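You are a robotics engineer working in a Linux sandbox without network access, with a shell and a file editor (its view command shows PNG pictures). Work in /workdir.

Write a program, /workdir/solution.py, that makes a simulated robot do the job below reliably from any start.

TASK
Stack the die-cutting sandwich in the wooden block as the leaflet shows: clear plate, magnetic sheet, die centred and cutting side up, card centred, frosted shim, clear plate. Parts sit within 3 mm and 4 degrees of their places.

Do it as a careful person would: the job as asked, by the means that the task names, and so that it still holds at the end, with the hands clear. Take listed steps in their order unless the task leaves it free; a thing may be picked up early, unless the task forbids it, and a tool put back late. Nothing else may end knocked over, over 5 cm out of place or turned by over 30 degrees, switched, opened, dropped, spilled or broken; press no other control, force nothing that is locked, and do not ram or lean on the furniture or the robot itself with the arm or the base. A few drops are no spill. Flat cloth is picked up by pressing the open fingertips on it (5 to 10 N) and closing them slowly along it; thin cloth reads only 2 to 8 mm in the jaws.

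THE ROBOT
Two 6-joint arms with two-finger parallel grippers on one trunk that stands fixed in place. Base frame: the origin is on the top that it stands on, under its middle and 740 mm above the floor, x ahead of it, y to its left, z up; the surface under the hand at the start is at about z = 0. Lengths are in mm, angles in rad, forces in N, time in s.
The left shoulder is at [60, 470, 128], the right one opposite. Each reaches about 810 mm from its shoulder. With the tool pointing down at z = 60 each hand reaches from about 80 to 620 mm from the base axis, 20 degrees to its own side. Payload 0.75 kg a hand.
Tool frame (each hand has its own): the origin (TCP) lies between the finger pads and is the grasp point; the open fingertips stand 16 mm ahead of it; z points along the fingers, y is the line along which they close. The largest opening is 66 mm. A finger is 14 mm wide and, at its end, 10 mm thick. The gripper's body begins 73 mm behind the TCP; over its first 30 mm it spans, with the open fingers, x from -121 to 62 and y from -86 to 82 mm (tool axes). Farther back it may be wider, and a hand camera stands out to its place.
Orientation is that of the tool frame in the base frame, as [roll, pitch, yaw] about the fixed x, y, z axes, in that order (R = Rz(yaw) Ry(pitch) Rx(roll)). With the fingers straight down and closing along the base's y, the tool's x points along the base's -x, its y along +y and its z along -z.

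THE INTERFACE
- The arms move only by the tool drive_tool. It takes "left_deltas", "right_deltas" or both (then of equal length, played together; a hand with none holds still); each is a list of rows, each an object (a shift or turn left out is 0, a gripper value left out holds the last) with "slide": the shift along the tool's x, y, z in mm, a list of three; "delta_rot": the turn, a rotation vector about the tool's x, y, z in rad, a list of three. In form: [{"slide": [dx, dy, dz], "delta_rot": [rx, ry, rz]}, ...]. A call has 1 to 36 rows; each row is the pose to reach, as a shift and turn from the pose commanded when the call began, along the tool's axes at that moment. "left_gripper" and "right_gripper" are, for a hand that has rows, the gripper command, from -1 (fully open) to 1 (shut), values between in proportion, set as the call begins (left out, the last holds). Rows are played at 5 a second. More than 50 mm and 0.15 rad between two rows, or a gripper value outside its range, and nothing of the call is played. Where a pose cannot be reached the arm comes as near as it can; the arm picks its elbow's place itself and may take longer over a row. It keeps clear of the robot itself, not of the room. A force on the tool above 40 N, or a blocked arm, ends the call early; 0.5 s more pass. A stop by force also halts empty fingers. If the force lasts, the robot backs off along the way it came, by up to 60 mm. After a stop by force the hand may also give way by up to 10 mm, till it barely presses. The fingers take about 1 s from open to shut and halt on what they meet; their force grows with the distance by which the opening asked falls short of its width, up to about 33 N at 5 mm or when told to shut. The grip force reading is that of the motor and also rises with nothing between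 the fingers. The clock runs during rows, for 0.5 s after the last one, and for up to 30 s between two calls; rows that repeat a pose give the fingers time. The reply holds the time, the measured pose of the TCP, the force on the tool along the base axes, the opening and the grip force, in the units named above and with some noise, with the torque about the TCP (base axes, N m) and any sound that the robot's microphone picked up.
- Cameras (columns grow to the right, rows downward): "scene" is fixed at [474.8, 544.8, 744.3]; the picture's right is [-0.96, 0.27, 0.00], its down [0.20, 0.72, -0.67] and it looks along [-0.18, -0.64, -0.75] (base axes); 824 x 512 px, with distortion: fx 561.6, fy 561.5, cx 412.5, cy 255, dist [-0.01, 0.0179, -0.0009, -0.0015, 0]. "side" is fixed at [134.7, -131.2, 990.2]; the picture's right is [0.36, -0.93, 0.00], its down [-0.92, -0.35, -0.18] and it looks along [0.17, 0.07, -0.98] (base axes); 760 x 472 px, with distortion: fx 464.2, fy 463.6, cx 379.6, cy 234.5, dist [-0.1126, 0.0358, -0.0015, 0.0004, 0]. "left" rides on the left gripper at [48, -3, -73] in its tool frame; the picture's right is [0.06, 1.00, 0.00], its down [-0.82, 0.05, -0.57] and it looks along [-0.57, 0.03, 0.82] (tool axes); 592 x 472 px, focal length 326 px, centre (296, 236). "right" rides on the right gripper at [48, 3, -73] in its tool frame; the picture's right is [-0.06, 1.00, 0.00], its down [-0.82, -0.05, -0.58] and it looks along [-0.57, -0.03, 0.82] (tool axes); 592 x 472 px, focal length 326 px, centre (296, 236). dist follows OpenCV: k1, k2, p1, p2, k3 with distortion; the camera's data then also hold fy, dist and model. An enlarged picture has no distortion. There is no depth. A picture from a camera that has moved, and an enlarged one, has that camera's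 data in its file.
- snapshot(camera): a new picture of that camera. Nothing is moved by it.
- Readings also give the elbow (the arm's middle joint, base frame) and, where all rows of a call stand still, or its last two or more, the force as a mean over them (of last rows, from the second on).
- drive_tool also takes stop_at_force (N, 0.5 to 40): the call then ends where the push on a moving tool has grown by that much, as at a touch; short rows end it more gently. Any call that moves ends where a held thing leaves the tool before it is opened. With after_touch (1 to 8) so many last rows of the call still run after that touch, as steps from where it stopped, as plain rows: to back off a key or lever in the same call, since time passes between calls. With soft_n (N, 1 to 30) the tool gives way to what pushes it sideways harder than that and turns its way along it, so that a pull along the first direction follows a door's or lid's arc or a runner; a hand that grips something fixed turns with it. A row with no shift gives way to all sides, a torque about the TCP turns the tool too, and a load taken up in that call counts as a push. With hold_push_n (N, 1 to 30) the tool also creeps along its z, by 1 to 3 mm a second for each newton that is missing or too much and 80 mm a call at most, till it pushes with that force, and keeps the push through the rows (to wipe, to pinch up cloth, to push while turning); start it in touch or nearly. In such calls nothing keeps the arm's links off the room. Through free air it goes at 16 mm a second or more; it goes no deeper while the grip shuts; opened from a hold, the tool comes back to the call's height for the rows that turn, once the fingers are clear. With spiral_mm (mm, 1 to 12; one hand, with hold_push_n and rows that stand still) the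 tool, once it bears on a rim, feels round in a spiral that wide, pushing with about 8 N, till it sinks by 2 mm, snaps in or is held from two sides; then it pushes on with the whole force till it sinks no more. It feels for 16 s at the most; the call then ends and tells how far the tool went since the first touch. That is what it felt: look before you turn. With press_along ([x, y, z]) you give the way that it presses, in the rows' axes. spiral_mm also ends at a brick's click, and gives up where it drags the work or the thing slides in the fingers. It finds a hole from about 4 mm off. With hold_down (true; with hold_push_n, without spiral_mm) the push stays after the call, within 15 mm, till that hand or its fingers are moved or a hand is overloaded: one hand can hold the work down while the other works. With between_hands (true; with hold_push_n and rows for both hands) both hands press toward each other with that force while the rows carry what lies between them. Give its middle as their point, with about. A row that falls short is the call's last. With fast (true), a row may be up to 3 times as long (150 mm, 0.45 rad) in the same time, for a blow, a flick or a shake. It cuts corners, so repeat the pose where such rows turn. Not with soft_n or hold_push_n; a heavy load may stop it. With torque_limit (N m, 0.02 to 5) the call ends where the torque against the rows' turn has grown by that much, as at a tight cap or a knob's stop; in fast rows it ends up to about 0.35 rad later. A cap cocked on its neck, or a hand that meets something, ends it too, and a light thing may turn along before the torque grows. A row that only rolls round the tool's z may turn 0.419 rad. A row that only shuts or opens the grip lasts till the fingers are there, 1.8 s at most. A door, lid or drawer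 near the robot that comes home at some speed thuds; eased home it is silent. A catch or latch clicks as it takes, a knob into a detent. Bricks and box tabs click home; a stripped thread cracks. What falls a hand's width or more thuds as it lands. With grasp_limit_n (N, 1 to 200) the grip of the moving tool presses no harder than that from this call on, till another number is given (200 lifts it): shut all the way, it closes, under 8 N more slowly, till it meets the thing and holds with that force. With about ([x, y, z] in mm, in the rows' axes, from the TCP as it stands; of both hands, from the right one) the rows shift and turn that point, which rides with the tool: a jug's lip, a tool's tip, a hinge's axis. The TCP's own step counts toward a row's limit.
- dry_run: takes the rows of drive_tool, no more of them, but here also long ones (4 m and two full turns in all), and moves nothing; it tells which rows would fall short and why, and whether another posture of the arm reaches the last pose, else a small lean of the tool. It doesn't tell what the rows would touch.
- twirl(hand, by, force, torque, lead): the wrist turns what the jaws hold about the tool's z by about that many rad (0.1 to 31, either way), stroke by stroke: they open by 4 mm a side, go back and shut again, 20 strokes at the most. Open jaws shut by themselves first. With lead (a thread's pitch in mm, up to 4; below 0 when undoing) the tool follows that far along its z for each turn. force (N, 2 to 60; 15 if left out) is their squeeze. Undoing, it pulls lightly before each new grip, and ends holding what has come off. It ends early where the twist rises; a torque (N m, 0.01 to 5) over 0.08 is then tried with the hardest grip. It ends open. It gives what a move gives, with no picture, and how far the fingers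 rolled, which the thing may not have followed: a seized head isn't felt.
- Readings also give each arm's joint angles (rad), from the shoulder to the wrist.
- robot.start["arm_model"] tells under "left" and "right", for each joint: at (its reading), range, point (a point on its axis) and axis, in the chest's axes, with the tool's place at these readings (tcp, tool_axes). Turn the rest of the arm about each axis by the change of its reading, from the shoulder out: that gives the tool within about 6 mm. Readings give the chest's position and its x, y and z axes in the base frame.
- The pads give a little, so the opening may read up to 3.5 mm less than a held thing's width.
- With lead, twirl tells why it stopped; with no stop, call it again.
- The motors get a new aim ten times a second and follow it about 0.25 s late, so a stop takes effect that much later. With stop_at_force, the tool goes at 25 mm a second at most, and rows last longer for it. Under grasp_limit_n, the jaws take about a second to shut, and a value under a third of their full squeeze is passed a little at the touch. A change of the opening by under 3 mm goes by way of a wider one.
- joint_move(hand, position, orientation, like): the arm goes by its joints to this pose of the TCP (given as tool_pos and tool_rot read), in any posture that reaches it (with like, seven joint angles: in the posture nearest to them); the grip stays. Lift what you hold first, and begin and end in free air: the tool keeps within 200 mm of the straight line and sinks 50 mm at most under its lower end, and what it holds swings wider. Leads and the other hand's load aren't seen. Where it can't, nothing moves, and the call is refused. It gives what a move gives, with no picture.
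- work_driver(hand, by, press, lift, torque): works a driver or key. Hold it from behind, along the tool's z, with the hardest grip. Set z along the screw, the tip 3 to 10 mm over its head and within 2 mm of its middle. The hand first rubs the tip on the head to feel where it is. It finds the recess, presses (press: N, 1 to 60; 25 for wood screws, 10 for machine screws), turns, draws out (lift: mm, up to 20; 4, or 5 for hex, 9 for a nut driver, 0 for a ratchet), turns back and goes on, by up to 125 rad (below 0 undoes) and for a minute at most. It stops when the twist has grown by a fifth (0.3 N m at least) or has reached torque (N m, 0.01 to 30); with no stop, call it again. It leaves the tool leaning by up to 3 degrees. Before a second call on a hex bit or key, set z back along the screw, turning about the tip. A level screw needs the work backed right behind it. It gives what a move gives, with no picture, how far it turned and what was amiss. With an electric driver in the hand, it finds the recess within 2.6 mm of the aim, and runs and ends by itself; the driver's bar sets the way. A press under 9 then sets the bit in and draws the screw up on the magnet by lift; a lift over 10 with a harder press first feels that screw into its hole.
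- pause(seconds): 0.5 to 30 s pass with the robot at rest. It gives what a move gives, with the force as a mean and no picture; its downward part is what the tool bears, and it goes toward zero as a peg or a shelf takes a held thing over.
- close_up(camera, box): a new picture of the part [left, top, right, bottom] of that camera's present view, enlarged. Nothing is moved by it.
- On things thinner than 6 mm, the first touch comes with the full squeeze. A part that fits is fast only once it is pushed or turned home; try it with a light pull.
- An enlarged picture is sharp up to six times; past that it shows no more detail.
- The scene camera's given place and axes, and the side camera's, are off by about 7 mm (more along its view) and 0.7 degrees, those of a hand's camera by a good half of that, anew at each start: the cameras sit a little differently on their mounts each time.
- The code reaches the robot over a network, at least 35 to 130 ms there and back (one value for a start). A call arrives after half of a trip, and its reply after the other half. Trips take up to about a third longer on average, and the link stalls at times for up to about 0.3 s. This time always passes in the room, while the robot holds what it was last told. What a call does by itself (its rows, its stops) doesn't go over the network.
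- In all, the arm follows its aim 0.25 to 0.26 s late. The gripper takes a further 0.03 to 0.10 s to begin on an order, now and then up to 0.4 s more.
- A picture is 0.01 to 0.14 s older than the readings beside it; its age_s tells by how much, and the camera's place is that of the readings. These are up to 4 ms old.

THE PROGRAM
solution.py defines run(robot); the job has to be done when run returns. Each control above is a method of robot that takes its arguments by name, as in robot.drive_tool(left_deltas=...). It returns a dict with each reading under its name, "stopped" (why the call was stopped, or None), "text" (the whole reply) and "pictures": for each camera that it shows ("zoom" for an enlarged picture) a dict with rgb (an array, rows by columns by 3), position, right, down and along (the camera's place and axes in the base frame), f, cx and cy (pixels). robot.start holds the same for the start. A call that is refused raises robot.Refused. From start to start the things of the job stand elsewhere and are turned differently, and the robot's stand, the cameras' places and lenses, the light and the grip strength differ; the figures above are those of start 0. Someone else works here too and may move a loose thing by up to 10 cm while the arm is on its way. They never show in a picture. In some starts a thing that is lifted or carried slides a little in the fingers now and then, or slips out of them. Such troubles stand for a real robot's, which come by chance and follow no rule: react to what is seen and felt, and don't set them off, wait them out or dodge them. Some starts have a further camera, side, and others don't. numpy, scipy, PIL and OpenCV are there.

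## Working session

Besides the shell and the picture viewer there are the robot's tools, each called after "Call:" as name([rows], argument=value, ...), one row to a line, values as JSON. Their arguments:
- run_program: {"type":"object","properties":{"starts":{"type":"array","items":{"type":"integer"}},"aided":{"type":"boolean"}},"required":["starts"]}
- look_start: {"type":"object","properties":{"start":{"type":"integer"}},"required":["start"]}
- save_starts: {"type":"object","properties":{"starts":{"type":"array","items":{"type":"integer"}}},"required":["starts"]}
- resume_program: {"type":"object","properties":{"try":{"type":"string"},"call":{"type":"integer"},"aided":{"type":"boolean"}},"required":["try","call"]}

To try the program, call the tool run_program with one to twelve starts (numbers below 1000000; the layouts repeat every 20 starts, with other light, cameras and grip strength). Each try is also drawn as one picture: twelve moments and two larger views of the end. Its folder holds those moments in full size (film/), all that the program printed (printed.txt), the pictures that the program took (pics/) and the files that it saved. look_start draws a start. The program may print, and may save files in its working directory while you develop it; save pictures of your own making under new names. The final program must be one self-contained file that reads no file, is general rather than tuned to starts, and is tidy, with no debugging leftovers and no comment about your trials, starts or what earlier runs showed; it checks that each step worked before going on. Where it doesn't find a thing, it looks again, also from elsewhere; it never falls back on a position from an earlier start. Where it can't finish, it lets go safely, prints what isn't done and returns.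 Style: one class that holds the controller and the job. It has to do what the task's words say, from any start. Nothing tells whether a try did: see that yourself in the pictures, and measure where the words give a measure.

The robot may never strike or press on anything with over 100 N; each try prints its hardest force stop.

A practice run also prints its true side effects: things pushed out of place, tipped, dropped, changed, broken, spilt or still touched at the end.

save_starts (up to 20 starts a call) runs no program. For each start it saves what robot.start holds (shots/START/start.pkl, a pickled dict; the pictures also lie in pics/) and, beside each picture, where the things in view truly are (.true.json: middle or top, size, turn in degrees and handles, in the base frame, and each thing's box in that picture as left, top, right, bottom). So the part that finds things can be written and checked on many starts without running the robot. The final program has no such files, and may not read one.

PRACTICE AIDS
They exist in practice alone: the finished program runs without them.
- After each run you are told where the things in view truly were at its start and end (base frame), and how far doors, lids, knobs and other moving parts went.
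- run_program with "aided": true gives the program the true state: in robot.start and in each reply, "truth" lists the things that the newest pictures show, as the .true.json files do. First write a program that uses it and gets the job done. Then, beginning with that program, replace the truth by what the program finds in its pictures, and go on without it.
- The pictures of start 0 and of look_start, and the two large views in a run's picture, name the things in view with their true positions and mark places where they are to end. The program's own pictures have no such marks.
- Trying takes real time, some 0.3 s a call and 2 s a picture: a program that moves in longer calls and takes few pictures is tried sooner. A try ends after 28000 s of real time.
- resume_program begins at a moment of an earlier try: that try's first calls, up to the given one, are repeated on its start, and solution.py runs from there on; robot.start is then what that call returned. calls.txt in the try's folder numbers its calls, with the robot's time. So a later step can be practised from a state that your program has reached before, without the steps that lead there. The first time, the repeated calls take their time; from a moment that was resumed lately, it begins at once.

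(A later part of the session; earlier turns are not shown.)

```bash
cd /workdir; cat tail.py; cat harness.py e7.py drop.py
```

```text
    def sightings(self, pics, kind, z):
        """The places in some overviews where a thing of this kind may lie, the likeliest first."""
        found = []
        for _, pose in sorted((option for pic in pics for option in search(pic, kind, np.zeros(2), 340, z)), key=lambda option: -option[0]):
            if (np.abs(pose[:2, 3]) < MAT_HALF[:2] + 50).all() and not any(near(pose, other, 50) for other in found):
                found.append(pose)
        return found

    def survey(self):
        """Find everything roughly."""
        self.find_mat()
        pics = [self.overview(hand) for hand in HANDS]
        for kind in SIZE:
            found = self.sightings(pics, kind, 0 if kind == "block" else RISER)
            if kind == "plate":
                self.poses["lower plate"], self.poses["upper plate"] = sorted(found[:2], key=lambda pose: pose[1, 3])
            else:
                self.poses[kind] = found[0] @ level(0, 0, 0, np.pi / 2 * (kind == "die"))
        self.homes = {name: self.poses[name] for name in STACK}
        self.note("survey", *[(name[:5], pose[:2, 3].round().astype(int).tolist(), round(np.degrees(yaw_of(pose)))) for name, pose in self.poses.items()])

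    # Where things are

    def solids(self, but, opaque=False):
        """What things can lie on and the hand can meet, or what hides things."""
        solids = [box for name, pose in self.poses.items() if name not in (but, self.held) and not (opaque and "plate" in name)
                  for box in boxes(kind_of(name), pose, -0.3 * opaque)]
        if opaque:
            return solids + self.load(self.tip(self.hand)) * (but != self.held)
        return solids + [(shift(z=-MAT_HALF[2]), MAT_HALF)] + [box for name, home in self.homes.items() for box in risers(name, home)]

    def load(self, tip):
        return boxes(self.held, tip @ self.hold, 1.0) if self.held in SIZE else []

    def seat(self, name):
        return self.poses["block"] @ shift(z=SEAT[name])

    def on_block(self, pose):
        return (np.abs(offset(pose, self.poses["block"])[:2]) < (70, 35)).all() and pose[2, 3] > 20

    def seated(self, name):
        """Whether the part lies in its place. One that has been set right before is judged more mildly."""
        off = offset(self.poses[name], self.seat(name))
        limit = min(1.4 + 0.4 * self.placings[name], 2.7) if name == "die" else 2.7
        return np.hypot(*off[:2]) < limit and abs(off[2]) < 2.5 and np.hypot(*off[3:5]) < 0.05 and abs(off[5]) < 0.058

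    def block_is_at(self, pose):
        """Note the block's pose; what lies on it goes along."""
        old = self.poses["block"]
        pose = pose if pose[:3, 0] @ old[:3, 0] > 0 else pose @ HALF_TURN
        self.poses.update({name: pose @ inverse(old) @ self.poses[name] for name in STACK if self.on_block(self.poses[name])}, block=pose)

    def viewpoint(self, name, pose, earlier):
        """A place for the hand, away from those of earlier pictures, from which its camera has the most of a thing in sight."""
        hand, kind = self.hand, kind_of(name)
        points, screens = carry(pose, outline(kind, (0, 0, 1000))[0]), boxes("block", self.poses["block"], -1) * (name != "block")
        if name != "block" and near(pose, self.seat(name), 15):
            pose, kind, screens = self.poses["block"], "block", []
        radial, lengthwise = np.arctan2(*self.outward(hand, pose)[1::-1]), yaw_of(self.facing(hand, pose))
        height = 100 if kind == "block" else 75 if near(pose, self.homes[name], 15) else 105
        options = []
        for yaw, aside in itertools.product((lengthwise, radial, radial - 0.8, radial + 0.8), (0, -45, 45, -85, 85)):
            tip = self.in_reach(hand, level(*pose[:2, 3], 0, yaw) @ frame(DOWN, (35 - SIZE[kind][0] / 2, aside, height)))
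            view = {**self.first[hand], "pose": tip @ self.mount[hand], "mount": self.mount[hand],
                    "gap": self.gap(hand) if self.held else FULL_GAP}
            seen = in_sight(view, points, screens + self.load(tip)).mean()
            again = sum(ramp(np.linalg.norm(twist(view["pose"], camera)[:2]), 90, 30) for camera in earlier)
            options.append((abs(aside) / 600 + 0.1 * abs(wrap(yaw - (radial if kind == "die" else lengthwise))) + again - seen, tip))
        return min(options, key=lambda option: option[0])[1]

    def view(self, name, place, earlier=()):
        """Pictures of a place from close by. Those of the block are also used to check where it is."""
        if not self.held:
            self.use(min(HANDS, key=lambda hand: max(self.stretch(hand, place @ frame(DOWN)), 620) + (hand != self.hand)))
        self.travel(self.hand, self.viewpoint(name, place, earlier), **({} if self.held else self.jaws(self.hand, FULL_GAP)))
        closing = name == STACK[-1] and self.on_block(place)
        pics = self.look(self.hand, carry(self.facing(self.hand, self.seat(name)), (75, 0, 2)) if closing else None)
        if name != "block" and near(place, self.poses["block"], 110):
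            pose, share = self.fitted(pics[:1], "block", self.poses["block"], (4, 4, 0, 0, 0, 0.03))
            if share < 0.55 and self.on_block(place):
                pose, share = self.recognise(pics[:1], "block", self.poses["block"])
            if share > 0.55:
                self.block_is_at(pose)
        return pics

    def mistaken(self, name, pose):
        """Whether a pose found for a part is that of another with the same outline. In the stack, colour tells all but the plates."""
        stacked, size = self.on_block(pose), SIZE[kind_of(name)][:2]
        twins = [other for other in STACK if other != name and SIZE[kind_of(other)][:2] == size and ("plate" in name or not stacked)]
        return any(near(pose, self.poses[other], *((5, 5, 0.1) if stacked else (15, 10, 0.2))) for other in twins)

    def fitted(self, pics, name, guess, reach):
        pose, share = fit(pics, kind_of(name), guess, reach, self.solids(name, opaque=True))
        return pose, 0.0 if self.mistaken(name, pose) else share

    def lying_near(self, pics, name, guess):
        """The pose of a thing that rests on what is under it near the guess, and how well its edges are met."""
        kind, solids = kind_of(name), self.solids(name)
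        pose, share = self.fitted(pics, name, resting(kind, guess, solids), (12, 12, 0, 0, 0, 0.12))
        rest = resting(kind, pose, solids)
        if not near(rest, pose, np.inf, 0.5, 0.01):
            pose, share = self.fitted(pics, name, rest, (8, 8, 0, 0, 0, 0.05))
        if kind == "block" and share < 0.8:
            free, met = self.fitted(pics, name, pose, (3, 3, 3, 0.03, 0.03, 0.02))
            if met > share + 0.15:
                return free, met - 0.1
        return pose, share

    def recognise(self, pics, name, place, radius=120):
        """The best pose for a thing in these pictures within radius of a place, however it lies, and how well it is met."""
        kind, solids = kind_of(name), self.solids(name)
        if kind == "block":
            guesses = search(pics[-1], kind, place[:3, 3], radius + 30, 0, self.load(self.tip(self.hand)))
            return max((self.lying_near(pics, name, guess) for _, guess in guesses), key=lambda option: option[1])
        options = [(place, 0.0)]
        screens = self.solids(name, opaque=True)
        for _, guess in hunt_die(pics[0], place[:3, 3], radius, screens) if kind == "die" else \
                hunt(pics, kind, place[:3, 3], radius, solids, screens, lambda pose: not self.mistaken(name, pose)):
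            free, met = self.fitted(pics, name, guess, (3, 3, 3, 0.1, 0.04, 0.04))
            options.append((free, met - 0.1))
            rests = (level(*free[:2, 3], 0, yaw_of(free)), resting(kind, free, solids))
            options += [self.fitted(pics, name, rest, (3, 3, 0, 0, 0, 0.03)) for rest in rests if near(rest, free, 1, 4, 0.3 if kind == "die" else 0.1)]
        self.note("options", *[(np.r_[p[:3, 3], np.degrees(np.arccos(min(1, p[2, 2])))].round().astype(int).tolist(), round(float(s), 2)) for p, s in options[1:]])
        return max(options, key=lambda option: option[1])

    def places(self, name):
        """Where else to look for a thing, the likeliest place first."""
        last = self.poses[name]
        origin = self.taken_from.get(name, last)
        yield nudged(last, np.r_[twist(last, origin)[:2] / 2, 0, 0, 0, 0])
        yield origin
        if not self.held:
            yield from self.sightings([self.overview(hand) for hand in HANDS], kind_of(name), 0)[:3]
        yield self.poses["block"]
        for y, x in itertools.product((-200, -70, 70, 200), (-70, 70)):
            yield level(x, y, 0, np.pi / 2)

    def seek(self, name, pic):
        """The pose of a thing that isn't lying as expected: the first that holds good from two sides, or else the best."""
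        best, taken = (None, 0.42), [pic["pose"]]
        for place in itertools.chain([self.poses[name]], self.places(name)):
            pics = self.view(name, place, taken)[:1] if pic is None else [pic]
            (pose, share), pic = self.recognise(pics, name, place), None
            for _ in range(2):
                self.note("seek", name, len(pics), pose[:3, 3], np.degrees(offset(pose, level(0, 0, 0, 0))[3:]), share)
                if share > 0.25 and (len(pics) == 1 or share < 0.7):
                    pics = self.view(name, pose, [each["pose"] for each in pics])[:1] + pics
                    pose, share = self.recognise(pics[:2], name, pose, 40)
            taken += [each["pose"] for each in pics]
            best = max(best, (pose, share), key=lambda option: option[1])
            if share > 0.55:
                break
        if best[0] is None:
            raise LookupError(f"the {name} isn't to be found")
        return best[0]

    def locate(self, name):
        """Find a thing with the hand's camera and note its pose."""
        seating = name != "block" and near(self.poses[name], self.seat(name), 15)
        pics = self.view(name, self.seat(name) if seating else self.poses[name])
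        place = self.seat(name) if seating else self.poses[name]
        if seating and name == STACK[-1]:
            pose, share = place, float(rim_shows(pics[-1], place))
        else:
            pose, share = self.lying_near(pics[:1], name, place)
        self.note("recognise", name, pose[:3, 3], np.degrees(offset(pose, level(0, 0, 0, 0))[3:]), share)
        as_expected = name == "block" or near(pose, place if seating else self.homes[name], 15, 1.5, 0.04)
        if share < (0.6 if name in ("block", "die") else 0.7) or not as_expected:
            pose = self.seek(name, pics[0])
        if name == "block":
            return self.block_is_at(pose)
        if name == "die":
            turned = yaw_of(pose) - yaw_of(self.poses[name])
            pose = pose @ level(0, 0, 0, wrap(turned, np.pi / 3) - turned)
        self.poses[name] = pose
        self.doubted.discard(name)
        if name not in self.taken_from and near(pose, self.homes[name], 15, 1):
            self.homes[name] = pose
        if name in STACK[-2:] and self.seated(name):
            card, share = fit(pics[:1], "card", self.poses["card"], (12, 6, 0, 0, 0, 0.12), veiled=True)
            self.note("veiled card", offset(card, self.seat("card"))[[0, 1, 5]] * (1, 1, 57.3), share)
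            if share > 0.6:
                self.poses["card"] = card
        if self.on_block(pose):
            self.note("OFFSET", name, offset(pose, self.seat(name)) * (1, 1, 1, 57.3, 57.3, 57.3), self.seated(name))

    # Taking and setting down

    def clearance(self, name, tip, opening, margin=4.0, width=None):
        """How far the hand could sink from this pose, keeping a margin to what stands higher than the fingertips."""
        points, solids = carry(tip, hand_points(SIZE[kind_of(name)][1] if width is None else width, opening)), self.solids(name)
        under, beside = heights(solids, points, 1.5), heights(solids, points, margin)
        return (points[:, 2] - np.where(beside > tip[2, 3] + 5, beside, under)).min()

    def hover(self, name, tip, gap):
        """Come to rest over a pose of the tip, higher than whatever stands near it."""
        hand, height = self.hand, max(12, 7 - self.clearance(name, tip, 12, margin=14, width=max(gap - 12, 0)))
        self.travel(hand, self.in_reach(hand, shift(z=max(height + 14, 58 - tip[2, 3])) @ tip), **self.jaws(hand, gap))
        self.look(hand)
        self.align(hand, shift(z=height) @ tip, within=1.5)

    def plan(self, name, target):
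        """The cost, hand, grip, spare opening and depth with which the part is best taken to be set down at the target."""
        kind, options = kind_of(name), []
        spins = np.radians(np.arange(15, 180, 30) if kind == "die" else (0,))
        alongs = np.arange(-0.8, 0.81, 0.1) * SIZE[kind][0] / 2 if kind != "die" else (0,)
        for hand, along, lean, spin in itertools.product(HANDS, alongs, np.radians(np.arange(-20, 41, 5)), spins):
            grip = grip_on(along, lean, spin)
            pose = self.facing(hand, self.poses[name], grip)
            roll = np.arctan2((pose @ grip)[2, 1], -(pose @ grip)[2, 2])
            grip = grip @ frame(turn([roll, 0, 0])) @ shift(z=SIZE[kind][1] / 2 * abs(np.sin(roll)))
            tips = [pose @ grip, self.facing(hand, target, grip) @ grip]
            stretches = np.array([self.stretch(hand, shift(z=20) @ tip) for tip in tips])
            cost = (np.maximum(stretches - (545, 520), 0) ** 2).sum() / 400 + 3 * np.maximum(stretches - 585, 0).sum()
            cost += sum(17 * np.arccos(min(1, -tip[2, 2])) ** 2 + 0.26 * (1 + self.outward(hand, tip) @ tip[:3, 0]) ** 2 for tip in tips)
            cost += (along / 15) ** 2 + 0.7 * (hand != self.hand) + 4 * (kind == "die" and abs(np.cos(spin)) > 0.3)
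            options += [(cost + 8 * (opening < 12), hand, grip, opening, tips) for opening in (12, 7) if abs(roll) < 0.38]
        best = (np.inf, None, None, None, 0.0)
        for cost, hand, grip, opening, (taking, setting) in sorted(options, key=lambda option: option[0]):
            if cost >= best[0]:
                break
            room = self.clearance(name, taking, opening, opening / 3)
            if room > -0.6 and self.clearance(name, shift(z=2.5 + grip[2, 3].clip(None, 0) * -2) @ setting, 7) > 0:
                depth = np.clip(room - 1, 0, GRIP_DEPTH[name])
                askew = min((grip[0, 3] / 10) ** 2 + (grip[0, 2] / 0.04) ** 2 + (grip[1, 2] / 0.04) ** 2, 20) * (room < 1.3)
                best = min(best, (cost + askew + 1.5 * max(5 - depth, 0), hand, grip, opening, depth), key=lambda option: option[0])
        if best[1]:
            self.note("plan", name, best[0], best[1], best[2][:3, 3], np.degrees(np.arcsin(best[2][:2, 2])), np.degrees(yaw_of(best[2])), best[3], best[4])
        return best

    def pick(self, name, grip, opening):
        """Take the part by its long edges, as deep as there is room for, and note its pose in the tip frame."""
< truncated lines 233-313 >
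...r_force"] > 1.5

    def see_held(self, pics):
        """Find how the part sits in the fingers now."""
        kind, tip = kind_of(self.held), self.tip(self.hand)
        if not self.holding():
            raise RuntimeError(f"the {self.held} slipped out")
        believed = tip @ self.hold
        if kind == "die":
            pose, share = fit(pics[:1], kind, believed, (7, 7, 7, 0, 0, 0.1))
        else:
            pose, share = fit(pics, kind, believed, (2, 0.5, 0.7, 0, 0.02, 0.01))
        if share < 0.7 and kind != "die":
            slid = fit(pics[:1], kind, believed, (10, 1, 8, 0.05, 0.15, 0.03))[0]
            slid, met = fit(pics, kind, slid, (1.5, 0.5, 0.7, 0, 0.02, 0.01))
            self.note("slid?", twist(np.eye(4), inverse(believed) @ slid) * (1, 1, 1, 57.3, 57.3, 57.3), met, share)
            if met > share + 0.1:
                pose, share = slid, met
        self.note("held", twist(np.eye(4), inverse(believed) @ pose) * (1, 1, 1, 57.3, 57.3, 57.3), share, self.gap(self.hand))
        if share > 0.45:
            self.hold = inverse(tip) @ pose

    def over(self, target, height=None):
        """The pose of the tip that holds its part over the target: at the given height, or else where it is let go."""
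        tip = target @ inverse(self.hold)
        if height is not None:
            return shift(z=height - target[2, 3]) @ tip
        return shift(z=RELEASE_GAP + max(0, -self.clearance(self.held, tip, 7))) @ tip

    def carry_over(self, target):
        """Lift the part over the block's height and take it to above the target."""
        hand = self.hand
        points = carry(self.tip(hand) @ self.hold, outline(kind_of(self.held), (0, 0, -1000))[0])
        if points[:, 2].min() < CARRY_HEIGHT - 6:
            self.rise(hand, CARRY_HEIGHT - points[:, 2].min())
        self.travel(hand, self.in_reach(hand, self.over(target, CARRY_HEIGHT)), stride=25)
        self.see_held(self.look(hand))

    def sight_in(self, reach):
        """See where the block is and how the part sits in the fingers. False if the block isn't where it was."""
        block = self.poses["block"]
        pics = self.look(self.hand, carry(block, (75, 0, 40)) if SIZE[kind_of(self.held)][0] > 100 else None)
        self.see_held(pics)
        pose, share = fit(pics, "block", block, (reach, reach, 0, 0, 0, reach / 150), self.solids("block", opaque=True))
        self.note("block", twist(block, pose), share)
        if share > 0.55:
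            self.block_is_at(pose)
        return share > 0.45

    def let_go(self, pose):
        self.set_jaws(self.hand, SIZE[kind_of(self.held)][1] + 7)
        self.poses[self.held], self.held = pose, None
        self.rise(self.hand, 20)

    def lay_aside(self):
        """Put the held part back on its risers."""
        hand, name = self.hand, self.held
        target = self.facing(hand, resting(kind_of(name), self.homes[name], self.solids(name)), inverse(self.hold))
        self.carry_over(target)
        self.align(hand, shift(z=14) @ self.over(target), within=2)
        self.glide(hand, self.over(target))
        self.settle(hand)
        self.let_go(target)

    def place(self):
        """Lower the held part into its seat, and go round again where it doesn't arrive there well."""
        hand, name, located = self.hand, self.held, False
        for attempt in range(5):
            self.poses["block"] = self.facing(hand, self.poses["block"], inverse(self.hold))
            if self.stretch(hand, self.over(self.seat(name), 53)) > 592:
                return self.lay_aside()
            self.carry_over(self.seat(name))
            self.align(hand, self.over(self.seat(name), 53))
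            if not self.sight_in(3) and not located:
                self.rise(hand, 20)
                self.locate("block")
                located = True
                continue
            self.glide(hand, self.over(self.seat(name)), stop=5.0)
            self.sight_in(1.5)
            self.glide(hand, self.over(self.seat(name)))
            self.settle(hand)
            off = twist(self.tip(hand), self.over(self.seat(name)))
            self.note("gate", name, off[:3], np.degrees(off[3:]))
            if np.hypot(*off[:2]) < 1.3 + 0.3 * attempt and off[2] > -2 - 0.5 * attempt:
                self.placings[name] += 1
                return self.let_go(self.seat(name))
        self.lay_aside()

    def doubt_stack(self, place):
        """What is stacked so far has to be checked again if this place of a mishap is close to it."""
        if near(place, self.poses["block"], 170):
            self.doubted |= {name for name in STACK if self.on_block(self.poses[name])}

    def recover(self):
        """Get the hand clear after a step has failed, and note what it may have lost or moved."""
        hand = self.hand
        self.doubt_stack(self.tip(hand))
        if self.held and not self.holding():
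            self.poses[self.held] = resting(kind_of(self.held), self.tip(hand) @ self.hold, self.solids(self.held))
            if self.gap(hand) > 5 and self.state[hand + "_gripper_force"] > 1.5:
                self.set_jaws(hand, self.gap(hand) + 7, rows=2)
            self.held = None
        self.just_seen = None
        if self.tip(hand)[2, 3] < 80:
            self.drive(hand, [shift(z=up) @ self.rest_aim(hand) for up in (8, 20, 35, 45)])

    # The job

    def next_part(self):
        """The part to be moved next and whether it goes to its seat, or is in the way there. None when all is done."""
        for i, name in enumerate(STACK):
            if not self.seated(name):
                in_the_way = [later for later in STACK[i + 1:] if self.on_block(self.poses[later])]
                return (in_the_way[-1], False) if in_the_way else (name, True)
        return None, False

    def route(self, name, to_seat):
        """The hand, grip and opening for a part, and whether it goes straight to its seat or first to its risers,
        where it can be gripped well."""
        pose = self.poses[name]
        if to_seat:
            cost, hand, grip, opening, depth = self.plan(name, self.seat(name))
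            firm = cost < 30 and depth > 4 and near(pose, level(*pose[:3, 3], 0), 1, tilt=0.06) and not self.on_block(pose)
            if hand and (firm or near(pose, self.homes[name], 8, 1, 0.03) or near(pose, self.seat(name), 15, 3, 0.1)):
                return hand, grip, opening, True
        return *self.plan(name, self.homes[name])[1:4], False

    def step(self):
        """Do the next thing that is needed. False when nothing is."""
        name, to_seat = self.next_part()
        if self.held:
            self.lay_aside()
        elif self.unsure:
            self.locate(self.unsure)
            self.just_seen, self.unsure = self.unsure, None
        elif name is None:
            return False
        else:
            hand, grip, opening, to_seat = self.route(name, to_seat)
            beneath = STACK[STACK.index(name) - 1]
            seen, self.just_seen = self.just_seen, None
            if to_seat and beneath in self.doubted and not self.on_block(self.poses[name]):
                self.unsure = beneath
            elif name != seen:
                self.use(hand or self.hand)
                self.unsure = name
            elif hand is None:
                self.drag(name)
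            else:
                self.use(hand)
                self.pick(name, grip, opening)
                self.place() if to_seat else self.lay_aside()
        return True

    def run(self):
        for hand in HANDS:
            self.calibrate(hand)
        self.survey()
        self.use(self.plan(STACK[0], self.seat(STACK[0]))[1] or HANDS[1])
        self.unsure = "block"
        self.finish()

    def finish(self):
        for _ in range(150):
            try:
                if not self.step():
                    break
            except LookupError as trouble:
                print("TROUBLE", trouble)
                break
            except (RuntimeError, self.robot.Refused) as trouble:
                print("TROUBLE", trouble)
                self.troubles = getattr(self, "troubles", 0) + 1
                if self.troubles > 14:
                    break
                self.recover()
        self.park(self.hand)
        print("not done:", [name for name in STACK if not self.seated(name)])


def run(robot):
    Sandwich(robot).run()


import pickle, traceback
np.set_printoptions(precision=2, suppress=True, linewidth=220)
LOG, STATES, TRUTH, RESUME, DROPS, LIMIT = [], {}, [], None, {}, 1300


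class Spy:
    def __init__(self, robot):
        self.robot, self.start, self.Refused, self.seen, self.n = robot, robot.start, robot.Refused, {}, 0

    def __getattr__(self, name):
        def call(**k):
            if TRUTH and (TRUTH[-1][2] or 0) > LIMIT:
                raise KeyboardInterrupt
            r = getattr(self.robot, name)(**k)
            self.n += 1
            if r.get('stopped') or 'sound' in r['text'].lower() or 'thud' in r['text'].lower():
                print('   !!', self.n, name, r.get('stopped'), [l for l in r['text'].split('\n') if 'sound' in l.lower() or 'thud' in l.lower()])
            things = r.get('truth') or []
            TRUTH.append((self.n, name, r.get('time_s'), things, r.get('left_finger_gap'), r.get('right_finger_gap')))
            for t in things:
                if 'board' in t['name']:
                    self.board = t
            self.things = things or getattr(self, 'things', [])
            blk = [t for t in things if 'block' in t['name']]
            if blk:
                self.block = blk[0]
            if things and hasattr(self, 'block'):
                a = np.radians(self.block['yaw'])
                for t in things:
                    d = np.array(t['centre']) - self.block['centre']
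                    u, v = d[0] * np.cos(a) + d[1] * np.sin(a), -d[0] * np.sin(a) + d[1] * np.cos(a)
                    key = t['name'].split()[-1] + ('2' if 'plate' in t['name'] and t['foot_top_z'][0] > 39 else '')
                    now = (*t['centre'], t['yaw'], t['tilt'])
                    if (key == 'block' or abs(u) < 30 and abs(v) < 30 and t['foot_top_z'][0] < 47) and self.seen.get(key) != now:
                        self.seen[key] = now
                        print('      >>', self.n, name, key, now if key == 'block' else '(%.1f %.1f) z %s yaw %.0f tilt %s' % (u, v, t['foot_top_z'], wrap(t['yaw'] - self.block['yaw'], 180), t['tilt']))
            return r
        return call


class Traced(Sandwich):
    def note(self, *a):
        a = [round(float(x), 2) if isinstance(x, (float, np.floating)) else x for x in a]
        print('%.0f' % self.state['time_s'], *a)

    def keep(self):
        import copy
        STATES[self.robot.n] = copy.deepcopy({k: v for k, v in self.__dict__.items() if k not in ('robot', 'state', 'scene', 'first')})
        STATES[self.robot.n]['state'] = {k: v for k, v in self.state.items() if k not in ('pictures', 'text', 'truth')}

    def drive(self, *a, **k):
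        try:
            return super().drive(*a, **k)
        finally:
            self.keep()

    def travel(self, hand, goal, stride=40.0, **k):
        if self.held and stride == 25 and DROPS.get(self.held):
            share = DROPS[self.held].pop(0)
            here = self.tip(hand)
            length = np.linalg.norm(twist(here, goal)[:2])
            share = 1 - share * min(1, (80 if self.held in ('die', 'card') else 160) / length)
            super().travel(hand, nudged(here, twist(here, goal) * share), stride)
            self.set_jaws(hand, SIZE[kind_of(self.held)][1] + 8, rows=2)
            print('TROUBLE injected drop', self.held, share)
            raise RuntimeError('dropped')
        return super().travel(hand, goal, stride, **k)

    def true(self, name):
        b = getattr(self.robot, 'board', None)
        if not b:
            return []
        W = inverse(level(*b['centre'][:2], 9, wrap(np.radians(b['yaw']), np.pi / 2)))
        key = {'magnet': 'sheet', 'card': 'panel'}.get(name, kind_of(name))
        found = [(carry(W, t['centre']), t) for t in self.robot.things if t['name'].endswith(key)]
        return [(c.round().astype(int).tolist(), round(wrap(t['yaw'] + np.degrees(yaw_of(W)), 180)), t['tilt']) for c, t in sorted(found, key=lambda f: np.linalg.norm(f[0] - self.poses[name][:3, 3]))]

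    def locate(self, name):
        n = len(LOG)
        try:
            super().locate(name)
        finally:
            if len(LOG) > n + 1:
                p = self.poses[name]
                self.note('FOUND', name, '#%d-%d' % (n, len(LOG) - 1), carry(p, (0, 0, SIZE[kind_of(name)][2] / 2)).round().astype(int).tolist(), round(wrap(np.degrees(yaw_of(p)), 180)), round(np.degrees(np.arccos(min(1, p[2, 2])))), 'TRUE', *self.true(name)[:1])

    def look(self, hand, *a, **k):
        pics = super().look(hand, *a, **k)
        LOG.append(dict(pics=[{k: v for k, v in p.items() if k not in ('tones', 'soft')} for p in pics], homes=dict(self.homes), held=self.held, hold=self.hold, things=getattr(self.robot, 'things', None), board=getattr(self.robot, 'board', None), hand=hand, tip=self.tip(hand), poses=dict(self.poses), base=self.base,
                        who=' '.join(f.name for f in traceback.extract_stack()[-3:-1]), t=self.state['time_s']))
        self.note('look #%d' % (len(LOG) - 1), 'c%d' % self.robot.n, LOG[-1]['who'], pics[0]['sure'], self.error[hand][:3], np.degrees(self.error[hand][3:]), 'tip', self.tip(hand)[:3, 3], 'gap', self.gap(hand))
        return pics


def run(robot):
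    import io, sys, contextlib
    out = io.StringIO()
    with contextlib.redirect_stdout(out):
        try:
            if RESUME:
                x = Traced.__new__(Traced); x.__dict__.update(pickle.loads(RESUME)); x.robot = Spy(robot)
                if 'left_tool_pos' in robot.start: x.state = robot.start
                x.first = {c: robot.snapshot(camera=c)['pictures'][c] for c in ('left', 'right', 'scene')}
                experiment(x)
            elif 'experiment' in globals():
                x = Traced(Spy(robot))
                for hand in HANDS:
                    x.calibrate(hand)
                x.survey()
                experiment(x)
            else:
                Traced(Spy(robot)).run()
        except BaseException:
            traceback.print_exc(file=out)
    open('trace.txt', 'w').write(out.getvalue())
    for i in range(0, len(LOG), 20):
        pickle.dump(LOG[i:i + 20], open('log%03d.pkl' % (i // 20), 'wb'))
    pickle.dump(STATES, open('states.pkl', 'wb'))
    pickle.dump((robot.start.get('truth'), TRUTH), open('truth.pkl', 'wb'))
    print('\n'.join(l for l in out.getvalue().split('\n') if l and not l[0].isdigit() and '>>' not in l)[-150:])


def experiment(x):
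    pass


_plain = run
def run(robot):
    import random
    r = random.Random(int(robot.start['left_tool_pos'][0] * 10))
    for name in STACK:
        DROPS[name] = [round(r.uniform(0.0, 1.0), 2)]
    _plain(robot)
```

```bash
cd /workdir; sed -n 228,318p tail.py; cat sm.sh tr.sh resume.sh
```

```text
            self.note("plan", name, best[0], best[1], best[2][:3, 3], np.degrees(np.arcsin(best[2][:2, 2])), np.degrees(yaw_of(best[2])), best[3], best[4])
        return best

    def pick(self, name, grip, opening):
        """Take the part by its long edges, as deep as there is room for, and note its pose in the tip frame."""
        hand, kind = self.hand, kind_of(name)
        pose = self.facing(hand, self.poses[name], grip)
        self.hover(name, pose @ grip, SIZE[kind][1] + opening)
        pose, share = fit(self.look(hand), kind, pose, (4, 4, 0, 0, 0, 0.02), self.solids(name, opaque=True))
        self.note("hover", name, pose[:3, 3], share)
        if share < 0.25:
            raise RuntimeError(f"the {name} is no longer where it was")
        room = max(self.clearance(name, pose @ grip, opening, 1.5), 0)
        overhang = self.on_block(pose) and kind != "die"  # a press there would tip the stack
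        sink = min(room - 1, GRIP_DEPTH[name]) if room > 1.3 else room + (not overhang)
        self.unsure, self.taken_from[name], self.poses[name] = name, pose, pose
        self.glide(hand, shift(z=-sink) @ pose @ grip)
        self.settle(hand)
        self.set_jaws(hand, 0, rows=8, grasp_limit_n=SQUEEZE)
        self.held, self.hold = name, inverse(self.tip(hand)) @ pose
        self.hold[1, 3] = 0
        self.note("shut", name, self.gap(hand), twist(grip, inverse(self.hold))[:3], room)
        if not self.holding():
            raise RuntimeError(f"the fingers missed the {name}")

    def way_out(self, name):
        """The shortest slide that leaves the part lying flat on the mat with room for the fingers, or else the longest."""
        kind, pose, solids = kind_of(name), self.poses[name], self.solids(name)
        length, width, _ = SIZE[kind]
        beside = np.array([np.mgrid[-14:15:4, -1:1:21j, 0:1].reshape(3, -1).T * (1, width / 2 + 24, 1) + (along * length, 0, 0)
                           for along in ((0,) if kind == "die" else (-0.2, 0, 0.2))])
        options = []
        for angle in yaw_of(self.poses["block"]) + np.radians(np.arange(0, 360, 15)):
            step, last = np.array([np.cos(angle), np.sin(angle), 0]), max(resting(kind, pose, solids)[2, 3], pose[2, 3])
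            for slide in range(12, 120, 6):
                there = resting(kind, shift(*step * slide) @ pose, solids)
                if there[2, 3] > last + 0.5 or (np.abs(there[:2, 3]) > MAT_HALF[:2] - 30).any():
                    break
                last = there[2, 3]
                free = last < 0.1 and not heights(solids, carry(there, beside)).any(1).all()
                room = min(np.hypot(*np.maximum(np.abs(carry(inverse(self.poses["block"]), point)[:2]) - (95, 42), 0)) for point in carry(there, beside[:, 0]))
                far = min(self.stretch(hand, there @ frame(DOWN)) for hand in HANDS)
                options.append(((slide if free else 300 + slide / 2 + 5 * last - 4 * min(room, 30)) + 3 * max(0, far - 530), step * slide))
        if not options:
            raise RuntimeError(f"the {name} is caught where it lies")
        return min(options, key=lambda option: option[0])[1]

    def pressing_pose(self, name, way):
        """The hand and the pose of its shut fingertips on the part, low on one that leans, from which it is free to slide."""
        pose, (length, width, height) = self.poses[name], SIZE[kind_of(name)]
        spots = carry(pose, np.mgrid[-0.4:0.4:5j, -0.38:0.38:5j, 1:2].reshape(3, -1).T * (length, width, height))
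        options = []
        for hand, spot, lean, spin in itertools.product(HANDS, spots, np.radians((0, 10, 20, 30)), (-0.8, 0, 0.8)):
            tip = level(*spot, np.arctan2(*self.outward(hand, pose)[1::-1])) @ grip_on(0, lean, spin)
            far = max(self.stretch(hand, shift(*part * way) @ tip) for part in (0, 1))
            aside = np.linalg.norm(np.cross(spot - pose[:3, 3], unit(way))) + 0.3 * np.linalg.norm(spot - pose[:3, 3])
            options.append((max(0, far - 550) + 30 * lean + 3 * (hand != self.hand) + abs(spin) + 2 * spot[2] + 0.3 * aside, hand, tip))
        for _, hand, tip in sorted(options, key=lambda option: option[0]):
            sliding = (shift(*part * (way + (0, 0, height - tip[2, 3]))) @ tip for part in (0, 0.5, 1))
            if all(self.clearance(name, there, 0, 6, width=0) > -1 for there in sliding):
                return hand, tip
        raise RuntimeError(f"the {name} is out of the fingers' reach")

    def drag(self, name):
        """Slide a part that can't be gripped into the open, with the shut fingertips pressed on it."""
        way = self.way_out(name)
        hand, tip = self.pressing_pose(name, way)
        self.note("DRAG", name, hand, way, tip[:3, 3])
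        self.use(hand)
        self.hover(name, tip, 0)
        self.unsure = name
        self.doubt_stack(self.poses[name])
        self.glide(hand, shift(z=0.5) @ tip)
        self.drive(hand, [self.aim[hand]] * 5, hold_push_n=4)
        step = self.base[:3, :3].T @ (1.15 * way + 7 * unit(way))
        shares = np.linspace(0, 1, min(int(np.linalg.norm(step) / 2.5), 35) + 1)
        self.drive(hand, [shift(*step * share) @ self.aim[hand] for share in shares], hold_push_n=4)
        self.poses[name] = resting(kind_of(name), shift(*way) @ self.poses[name], self.solids(name))
        self.drive(hand, [shift(z=up) @ self.aim[hand] for up in (10, 20, 35, 50, 60)])
        J, (middle, band) = self.jacobian(hand), self.friction(hand)
        risen = nudged(self.read(hand), J @ (middle + band * np.sign(np.linalg.solve(J, np.r_[0, 0, 1, 0, 0, 0]))))
        self.aim[hand] = self.aim[hand] @ shift(z=(inverse(self.aim[hand]) @ risen)[2, 3])  # pushing has moved the command

    def holding(self):
        width = SIZE[kind_of(self.held)][1] * abs(self.hold[1, 1] if self.held != "die" else 1)
        return abs(self.gap(self.hand) + 0.8 - width) < 3 and self.state[self.hand + "_gripper_force"] > 1.5

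    def see_held(self, pics):
        """Find how the part sits in the fingers now."""
        kind, tip = kind_of(self.held), self.tip(self.hand)
        if not self.holding():
#!/bin/bash
for r in "$@"; do echo "== $r $(tail -1 runs/$r/calls.txt | cut -d' ' -f1-3)"; grep -h "TROUBLE\|OFFSET.*False\|FOUND\|DRAG\|not done\|Error" runs/$r/trace.txt | grep -v "TROUBLE dropped" | sed 's/  */ /g; s/\[ /[/g; s/; the commanded pose is now the measured one//; s/TROUBLE the \(left\|right\) arm was stopped: stopped in row/STOP/; s/TROUBLE injected drop/drop/' | cut -c1-110 | uniq | head -${N-40}; done
#!/bin/bash
# usage: tr.sh run [from [to]]
cat runs/$1/trace.txt | grep -v "glide\|survey\|^  File\|^    [a-z~^]" | sed 's/ run / /; s/True //; s/  */ /g; s/\[ /[/g; s/; the commanded pose is now the measured one//' | cut -c1-150 | awk -v a=${2-0} -v b=${3-9999} '{ if ($1+0>0) t=$1+0; if (t>=a && t<=b) print }'
#!/bin/bash
# usage: resume.sh run call expfile
cd /workdir; cat head.py arms.py tail.py > job.py; cat geo.py vis.py job.py harness.py $3 > solution.py
python - <<P >> solution.py
import pickle
S=pickle.load(open('runs/$1/states.pkl','rb')); print('\nRESUME =',pickle.dumps(S[$2]))
P
```

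Call:
run_program(starts=[100,101,102,103,104,105,106,107,108,109,114,115], aided=true)

```text
start 100: the program ran to its end; ended at 16 s after 7 calls; force stops 0; side effects: none; picture: runs/035_start100/film.png
truly, at the start (base frame, mm): lay-up block middle [299.0, -50.0, 31.0], turned -13.0 degrees; narrow cutting plate middle [288.0, 178.0, 19.0], turned -89.0 degrees; narrow magnetic sheet middle [424.0, -240.0, 18.0], turned -89.0 degrees; snowflake die middle [440.0, 30.0, 18.0], turned -89.0 degrees; card panel middle [441.0, -75.0, 18.0], turned -89.0 degrees; narrow frosted shim middle [418.0, 180.0, 18.0], turned -89.0 degrees; narrow cutting plate middle [294.0, -242.0, 19.0], turned -89.0 degrees; green project board middle [366.0, -31.0, 9.0], turned -89.0 degrees; sandwich leaflet middle [638.0, -42.0, 133.0], turned -89.0 degrees
truly, at the end (base frame, mm): lay-up block middle [299.0, -50.0, 31.0], turned -13.0 degrees; narrow cutting plate middle [288.0, 178.0, 19.0], turned -89.0 degrees; narrow magnetic sheet middle [424.0, -240.0, 18.0], turned -89.0 degrees; snowflake die middle [440.0, 30.0, 18.0], turned -89.0 degrees; card panel middle [441.0, -75.0, 18.0], turned -89.0 degrees; narrow frosted shim middle [418.0, 180.0, 18.0], turned -89.0 degrees; narrow cutting plate middle [294.0, -242.0, 19.0], turned -89.0 degrees; green project board middle [366.0, -31.0, 9.0], turned -89.0 degrees; sandwich leaflet middle [638.0, -42.0, 133.0], turned -89.0 degrees

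start 101: the program ran to its end; ended at 17 s after 7 calls; force stops 0; side effects: none; picture: runs/035_start101/film.png
truly, at the start (base frame, mm): lay-up block middle [166.0, 103.0, 31.0], turned -26.0 degrees; narrow cutting plate middle [185.0, 295.0, 19.0], turned -95.0 degrees; narrow magnetic sheet middle [278.0, -135.0, 18.0], turned -95.0 degrees; snowflake die middle [322.0, 132.0, 18.0], turned -95.0 degrees; card panel middle [312.0, 28.0, 18.0], turned -95.0 degrees; narrow frosted shim middle [315.0, 283.0, 18.0], turned -95.0 degrees; narrow cutting plate middle [149.0, -124.0, 19.0], turned -95.0 degrees; green project board middle [242.0, 79.0, 9.0], turned -95.0 degrees; sandwich leaflet middle [539.0, 180.0, 133.0], turned -91.0 degrees
truly, at the end (base frame, mm): lay-up block middle [166.0, 103.0, 31.0], turned -26.0 degrees; narrow cutting plate middle [185.0, 295.0, 19.0], turned -95.0 degrees; narrow magnetic sheet middle [278.0, -135.0, 18.0], turned -95.0 degrees; snowflake die middle [322.0, 132.0, 18.0], turned -95.0 degrees; card panel middle [312.0, 28.0, 18.0], turned -95.0 degrees; narrow frosted shim middle [315.0, 283.0, 18.0], turned -95.0 degrees; narrow cutting plate middle [149.0, -124.0, 19.0], turned -95.0 degrees; green project board middle [242.0, 79.0, 9.0], turned -95.0 degrees

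start 102: the program ran to its end; ended at 16 s after 7 calls; force stops 0; side effects: none; picture: runs/035_start102/film.png
truly, at the start (base frame, mm): lay-up block middle [181.0, -30.0, 31.0], turned 87.0 degrees; narrow cutting plate middle [140.0, 190.0, 19.0], turned -89.0 degrees; narrow magnetic sheet middle [274.0, -229.0, 18.0], turned -89.0 degrees; snowflake die middle [292.0, 41.0, 18.0], turned -89.0 degrees; card panel middle [293.0, -64.0, 18.0], turned -89.0 degrees; narrow frosted shim middle [270.0, 191.0, 18.0], turned -89.0 degrees; narrow cutting plate middle [144.0, -230.0, 19.0], turned -89.0 degrees; green project board middle [217.0, -19.0, 9.0], turned -89.0 degrees; sandwich leaflet middle [492.0, 0.0, 133.0], turned -91.0 degrees
truly, at the end (base frame, mm): lay-up block middle [181.0, -30.0, 31.0], turned 87.0 degrees; narrow cutting plate middle [140.0, 190.0, 19.0], turned -89.0 degrees; narrow magnetic sheet middle [274.0, -229.0, 18.0], turned -89.0 degrees; snowflake die middle [292.0, 41.0, 18.0], turned -89.0 degrees; card panel middle [293.0, -64.0, 18.0], turned -89.0 degrees; narrow frosted shim middle [270.0, 191.0, 18.0], turned -89.0 degrees; narrow cutting plate middle [144.0, -230.0, 19.0], turned -89.0 degrees; green project board middle [217.0, -19.0, 9.0], turned -89.0 degrees; sandwich leaflet middle [492.0, 0.0, 133.0], turned -91.0 degrees

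start 103: the program ran to its end; ended at 17 s after 7 calls; force stops 0; side effects: none; picture: runs/035_start103/film.png
truly, at the start (base frame, mm): lay-up block middle [175.0, 16.0, 31.0], turned 93.0 degrees; narrow cutting plate middle [174.0, 249.0, 19.0], turned -88.0 degrees; narrow magnetic sheet middle [320.0, -165.0, 18.0], turned -88.0 degrees; snowflake die middle [330.0, 105.0, 18.0], turned -88.0 degrees; card panel middle [334.0, 1.0, 18.0], turned -88.0 degrees; narrow frosted shim middle [304.0, 255.0, 18.0], turned -88.0 degrees; narrow cutting plate middle [191.0, -170.0, 19.0], turned -88.0 degrees; green project board middle [257.0, 43.0, 9.0], turned -88.0 degrees; sandwich leaflet middle [537.0, 70.0, 133.0], turned -90.0 degrees
truly, at the end (base frame, mm): lay-up block middle [175.0, 16.0, 31.0], turned 93.0 degrees; narrow cutting plate middle [174.0, 249.0, 19.0], turned -88.0 degrees; narrow magnetic sheet middle [320.0, -165.0, 18.0], turned -88.0 degrees; snowflake die middle [330.0, 105.0, 18.0], turned -88.0 degrees; card panel middle [334.0, 1.0, 18.0], turned -88.0 degrees; narrow frosted shim middle [304.0, 255.0, 18.0], turned -88.0 degrees; narrow cutting plate middle [191.0, -170.0, 19.0], turned -88.0 degrees; green project board middle [257.0, 43.0, 9.0], turned -88.0 degrees; sandwich leaflet middle [537.0, 70.0, 133.0], turned -90.0 degrees

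start 104: the program ran to its end; ended at 18 s after 7 calls; force stops 0; side effects: none; picture: runs/035_start104/film.png
truly, at the start (base frame, mm): lay-up block middle [262.0, 98.0, 29.0], turned -20.0 degrees; narrow cutting plate middle [286.0, 271.0, 19.0], turned -92.0 degrees; narrow magnetic sheet middle [404.0, -153.0, 18.0], turned -92.0 degrees; snowflake die middle [432.0, 117.0, 18.0], turned -92.0 degrees; card panel middle [429.0, 12.0, 18.0], turned -92.0 degrees; narrow frosted shim middle [416.0, 267.0, 18.0], turned -92.0 degrees; narrow cutting plate middle [274.0, -149.0, 19.0], turned -92.0 degrees; green project board middle [355.0, 59.0, 9.0], turned -92.0 degrees; sandwich leaflet middle [641.0, 72.0, 133.0], turned -92.0 degrees
truly, at the end (base frame, mm): lay-up block middle [262.0, 98.0, 29.0], turned -20.0 degrees; narrow cutting plate middle [286.0, 271.0, 19.0], turned -92.0 degrees; narrow magnetic sheet middle [404.0, -153.0, 18.0], turned -92.0 degrees; snowflake die middle [432.0, 117.0, 18.0], turned -92.0 degrees; card panel middle [429.0, 12.0, 18.0], turned -92.0 degrees; narrow frosted shim middle [416.0, 267.0, 18.0], turned -92.0 degrees; narrow cutting plate middle [274.0, -149.0, 19.0], turned -92.0 degrees; green project board middle [355.0, 59.0, 9.0], turned -92.0 degrees; sandwich leaflet middle [641.0, 72.0, 133.0], turned -92.0 degrees

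start 105: the program ran to its end; ended at 17 s after 7 calls; force stops 0; side effects: none; picture: runs/035_start105/film.png
truly, at the start (base frame, mm): lay-up block middle [202.0, 20.0, 31.0], turned -174.0 degrees; narrow cutting plate middle [197.0, 284.0, 19.0], turned -91.0 degrees; narrow magnetic sheet middle [322.0, -137.0, 18.0], turned -91.0 degrees; snowflake die middle [345.0, 132.0, 18.0], turned -91.0 degrees; card panel middle [344.0, 27.0, 18.0], turned -91.0 degrees; narrow frosted shim middle [327.0, 283.0, 18.0], turned -91.0 degrees; narrow cutting plate middle [192.0, -136.0, 19.0], turned -91.0 degrees; sandwich leaflet middle [537.0, 70.0, 133.0], turned -90.0 degrees; green project board middle [270.0, 73.0, 9.0], turned -91.0 degrees
truly, at the end (base frame, mm): lay-up block middle [202.0, 20.0, 31.0], turned -174.0 degrees; narrow cutting plate middle [197.0, 284.0, 19.0], turned -91.0 degrees; narrow magnetic sheet middle [322.0, -137.0, 18.0], turned -91.0 degrees; snowflake die middle [345.0, 132.0, 18.0], turned -91.0 degrees; card panel middle [344.0, 27.0, 18.0], turned -91.0 degrees; narrow frosted shim middle [327.0, 283.0, 18.0], turned -91.0 degrees; narrow cutting plate middle [192.0, -136.0, 19.0], turned -91.0 degrees; green project board middle [270.0, 73.0, 9.0], turned -91.0 degrees; sandwich leaflet middle [537.0, 70.0, 133.0], turned -90.0 degrees

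start 106: the program ran to its end; ended at 17 s after 7 calls; force stops 0; side effects: none; picture: runs/035_start106/film.png
truly, at the start (base frame, mm): lay-up block middle [221.0, 56.0, 31.0], turned 78.0 degrees; narrow cutting plate middle [195.0, 280.0, 19.0], turned -90.0 degrees; narrow magnetic sheet middle [325.0, -140.0, 18.0], turned -90.0 degrees; snowflake die middle [345.0, 130.0, 18.0], turned -90.0 degrees; card panel middle [345.0, 25.0, 18.0], turned -90.0 degrees; narrow frosted shim middle [325.0, 280.0, 18.0], turned -90.0 degrees; narrow cutting plate middle [195.0, -140.0, 19.0], turned -90.0 degrees; sandwich leaflet middle [537.0, 70.0, 133.0], turned -90.0 degrees; green project board middle [270.0, 70.0, 9.0], turned -90.0 degrees
truly, at the end (base frame, mm): lay-up block middle [221.0, 56.0, 31.0], turned 78.0 degrees; narrow cutting plate middle [195.0, 280.0, 19.0], turned -90.0 degrees; narrow magnetic sheet middle [325.0, -140.0, 18.0], turned -90.0 degrees; snowflake die middle [345.0, 130.0, 18.0], turned -90.0 degrees; card panel middle [345.0, 25.0, 18.0], turned -90.0 degrees; narrow frosted shim middle [325.0, 280.0, 18.0], turned -90.0 degrees; narrow cutting plate middle [195.0, -140.0, 19.0], turned -90.0 degrees; green project board middle [270.0, 70.0, 9.0], turned -90.0 degrees; sandwich leaflet middle [537.0, 70.0, 133.0], turned -90.0 degrees

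start 107: the program ran to its end; ended at 16 s after 7 calls; force stops 0; side effects: none; picture: runs/035_start107/film.png
truly, at the start (base frame, mm): lay-up block middle [221.0, 19.0, 31.0], turned -99.0 degrees; narrow cutting plate middle [182.0, 209.0, 19.0], turned -90.0 degrees; narrow magnetic sheet middle [315.0, -210.0, 18.0], turned -90.0 degrees; snowflake die middle [333.0, 60.0, 18.0], turned -90.0 degrees; card panel middle [334.0, -45.0, 18.0], turned -90.0 degrees; narrow frosted shim middle [312.0, 210.0, 18.0], turned -90.0 degrees; narrow cutting plate middle [185.0, -211.0, 19.0], turned -90.0 degrees; sandwich leaflet middle [535.0, 11.0, 133.0], turned -87.0 degrees; green project board middle [259.0, 0.0, 9.0], turned -90.0 degrees
truly, at the end (base frame, mm): lay-up block middle [221.0, 19.0, 31.0], turned -99.0 degrees; narrow cutting plate middle [182.0, 209.0, 19.0], turned -90.0 degrees; narrow magnetic sheet middle [315.0, -210.0, 18.0], turned -90.0 degrees; snowflake die middle [333.0, 60.0, 18.0], turned -90.0 degrees; card panel middle [334.0, -45.0, 18.0], turned -90.0 degrees; narrow frosted shim middle [312.0, 210.0, 18.0], turned -90.0 degrees; narrow cutting plate middle [185.0, -211.0, 19.0], turned -90.0 degrees; green project board middle [259.0, 0.0, 9.0], turned -90.0 degrees; sandwich leaflet middle [535.0, 11.0, 133.0], turned -87.0 degrees

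start 108: the program ran to its end; ended at 18 s after 7 calls; force stops 0; side effects: none; picture: runs/035_start108/film.png
truly, at the start (base frame, mm): lay-up block middle [200.0, 84.0, 31.0], turned 58.0 degrees; narrow cutting plate middle [195.0, 280.0, 19.0], turned -90.0 degrees; narrow magnetic sheet middle [325.0, -140.0, 18.0], turned -90.0 degrees; snowflake die middle [345.0, 130.0, 18.0], turned -90.0 degrees; card panel middle [345.0, 25.0, 18.0], turned -90.0 degrees; narrow frosted shim middle [325.0, 280.0, 18.0], turned -90.0 degrees; narrow cutting plate middle [195.0, -140.0, 19.0], turned -90.0 degrees; green project board middle [270.0, 70.0, 9.0], turned -90.0 degrees; sandwich leaflet middle [542.0, 143.0, 133.0], turned -88.0 degrees
truly, at the end (base frame, mm): lay-up block middle [200.0, 84.0, 31.0], turned 58.0 degrees; narrow cutting plate middle [195.0, 280.0, 19.0], turned -90.0 degrees; narrow magnetic sheet middle [325.0, -140.0, 18.0], turned -90.0 degrees; snowflake die middle [345.0, 130.0, 18.0], turned -90.0 degrees; card panel middle [345.0, 25.0, 18.0], turned -90.0 degrees; narrow frosted shim middle [325.0, 280.0, 18.0], turned -90.0 degrees; narrow cutting plate middle [195.0, -140.0, 19.0], turned -90.0 degrees; green project board middle [270.0, 70.0, 9.0], turned -90.0 degrees

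start 109: the program ran to its end; ended at 17 s after 7 calls; force stops 0; side effects: none; picture: runs/035_start109/film.png
truly, at the start (base frame, mm): lay-up block middle [201.0, 49.0, 31.0], turned 171.0 degrees; narrow cutting plate middle [195.0, 280.0, 19.0], turned -90.0 degrees; narrow magnetic sheet middle [325.0, -140.0, 18.0], turned -90.0 degrees; snowflake die middle [345.0, 130.0, 18.0], turned -90.0 degrees; card panel middle [345.0, 25.0, 18.0], turned -90.0 degrees; narrow frosted shim middle [325.0, 280.0, 18.0], turned -90.0 degrees; narrow cutting plate middle [195.0, -140.0, 19.0], turned -90.0 degrees; green project board middle [270.0, 70.0, 9.0], turned -90.0 degrees; sandwich leaflet middle [538.0, 56.0, 133.0], turned -89.0 degrees
truly, at the end (base frame, mm): lay-up block middle [201.0, 49.0, 31.0], turned 171.0 degrees; narrow cutting plate middle [195.0, 280.0, 19.0], turned -90.0 degrees; narrow magnetic sheet middle [325.0, -140.0, 18.0], turned -90.0 degrees; snowflake die middle [345.0, 130.0, 18.0], turned -90.0 degrees; card panel middle [345.0, 25.0, 18.0], turned -90.0 degrees; narrow frosted shim middle [325.0, 280.0, 18.0], turned -90.0 degrees; narrow cutting plate middle [195.0, -140.0, 19.0], turned -90.0 degrees; green project board middle [270.0, 70.0, 9.0], turned -90.0 degrees; sandwich leaflet middle [538.0, 56.0, 133.0], turned -89.0 degrees

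start 114: the program ran to its end; ended at 16 s after 7 calls; force stops 0; side effects: none; picture: runs/035_start114/film.png
truly, at the start (base frame, mm): lay-up block middle [274.0, 5.0, 31.0], turned -90.0 degrees; narrow cutting plate middle [245.0, 215.0, 19.0], turned -90.0 degrees; narrow magnetic sheet middle [372.0, -206.0, 18.0], turned -90.0 degrees; snowflake die middle [394.0, 64.0, 18.0], turned -90.0 degrees; card panel middle [394.0, -41.0, 18.0], turned -90.0 degrees; narrow frosted shim middle [375.0, 214.0, 18.0], turned -90.0 degrees; narrow cutting plate middle [242.0, -205.0, 19.0], turned -90.0 degrees; green project board middle [319.0, 4.0, 9.0], turned -90.0 degrees; sandwich leaflet middle [595.0, -21.0, 133.0], turned -90.0 degrees
truly, at the end (base frame, mm): lay-up block middle [274.0, 5.0, 31.0], turned -90.0 degrees; narrow cutting plate middle [245.0, 215.0, 19.0], turned -90.0 degrees; narrow magnetic sheet middle [372.0, -206.0, 18.0], turned -90.0 degrees; snowflake die middle [394.0, 64.0, 18.0], turned -90.0 degrees; card panel middle [394.0, -41.0, 18.0], turned -90.0 degrees; narrow frosted shim middle [375.0, 214.0, 18.0], turned -90.0 degrees; narrow cutting plate middle [242.0, -205.0, 19.0], turned -90.0 degrees; green project board middle [319.0, 4.0, 9.0], turned -90.0 degrees; sandwich leaflet middle [595.0, -21.0, 133.0], turned -90.0 degrees

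start 115: the program ran to its end; ended at 17 s after 7 calls; force stops 0; side effects: none; picture: runs/035_start115/film.png
truly, at the start (base frame, mm): lay-up block middle [224.0, 64.0, 31.0], turned -90.0 degrees; narrow cutting plate middle [196.0, 274.0, 19.0], turned -90.0 degrees; narrow magnetic sheet middle [323.0, -147.0, 18.0], turned -90.0 degrees; snowflake die middle [345.0, 123.0, 18.0], turned -90.0 degrees; card panel middle [344.0, 18.0, 18.0], turned -90.0 degrees; narrow frosted shim middle [326.0, 273.0, 18.0], turned -90.0 degrees; narrow cutting plate middle [193.0, -146.0, 19.0], turned -90.0 degrees; green project board middle [269.0, 64.0, 9.0], turned -90.0 degrees; sandwich leaflet middle [545.0, 59.0, 133.0], turned -91.0 degrees
truly, at the end (base frame, mm): lay-up block middle [224.0, 64.0, 31.0], turned -90.0 degrees; narrow cutting plate middle [196.0, 274.0, 19.0], turned -90.0 degrees; narrow magnetic sheet middle [323.0, -147.0, 18.0], turned -90.0 degrees; snowflake die middle [345.0, 123.0, 18.0], turned -90.0 degrees; card panel middle [344.0, 18.0, 18.0], turned -90.0 degrees; narrow frosted shim middle [326.0, 273.0, 18.0], turned -90.0 degrees; narrow cutting plate middle [193.0, -146.0, 19.0], turned -90.0 degrees; green project board middle [269.0, 64.0, 9.0], turned -90.0 degrees; sandwich leaflet middle [545.0, 59.0, 133.0], turned -91.0 degrees
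```

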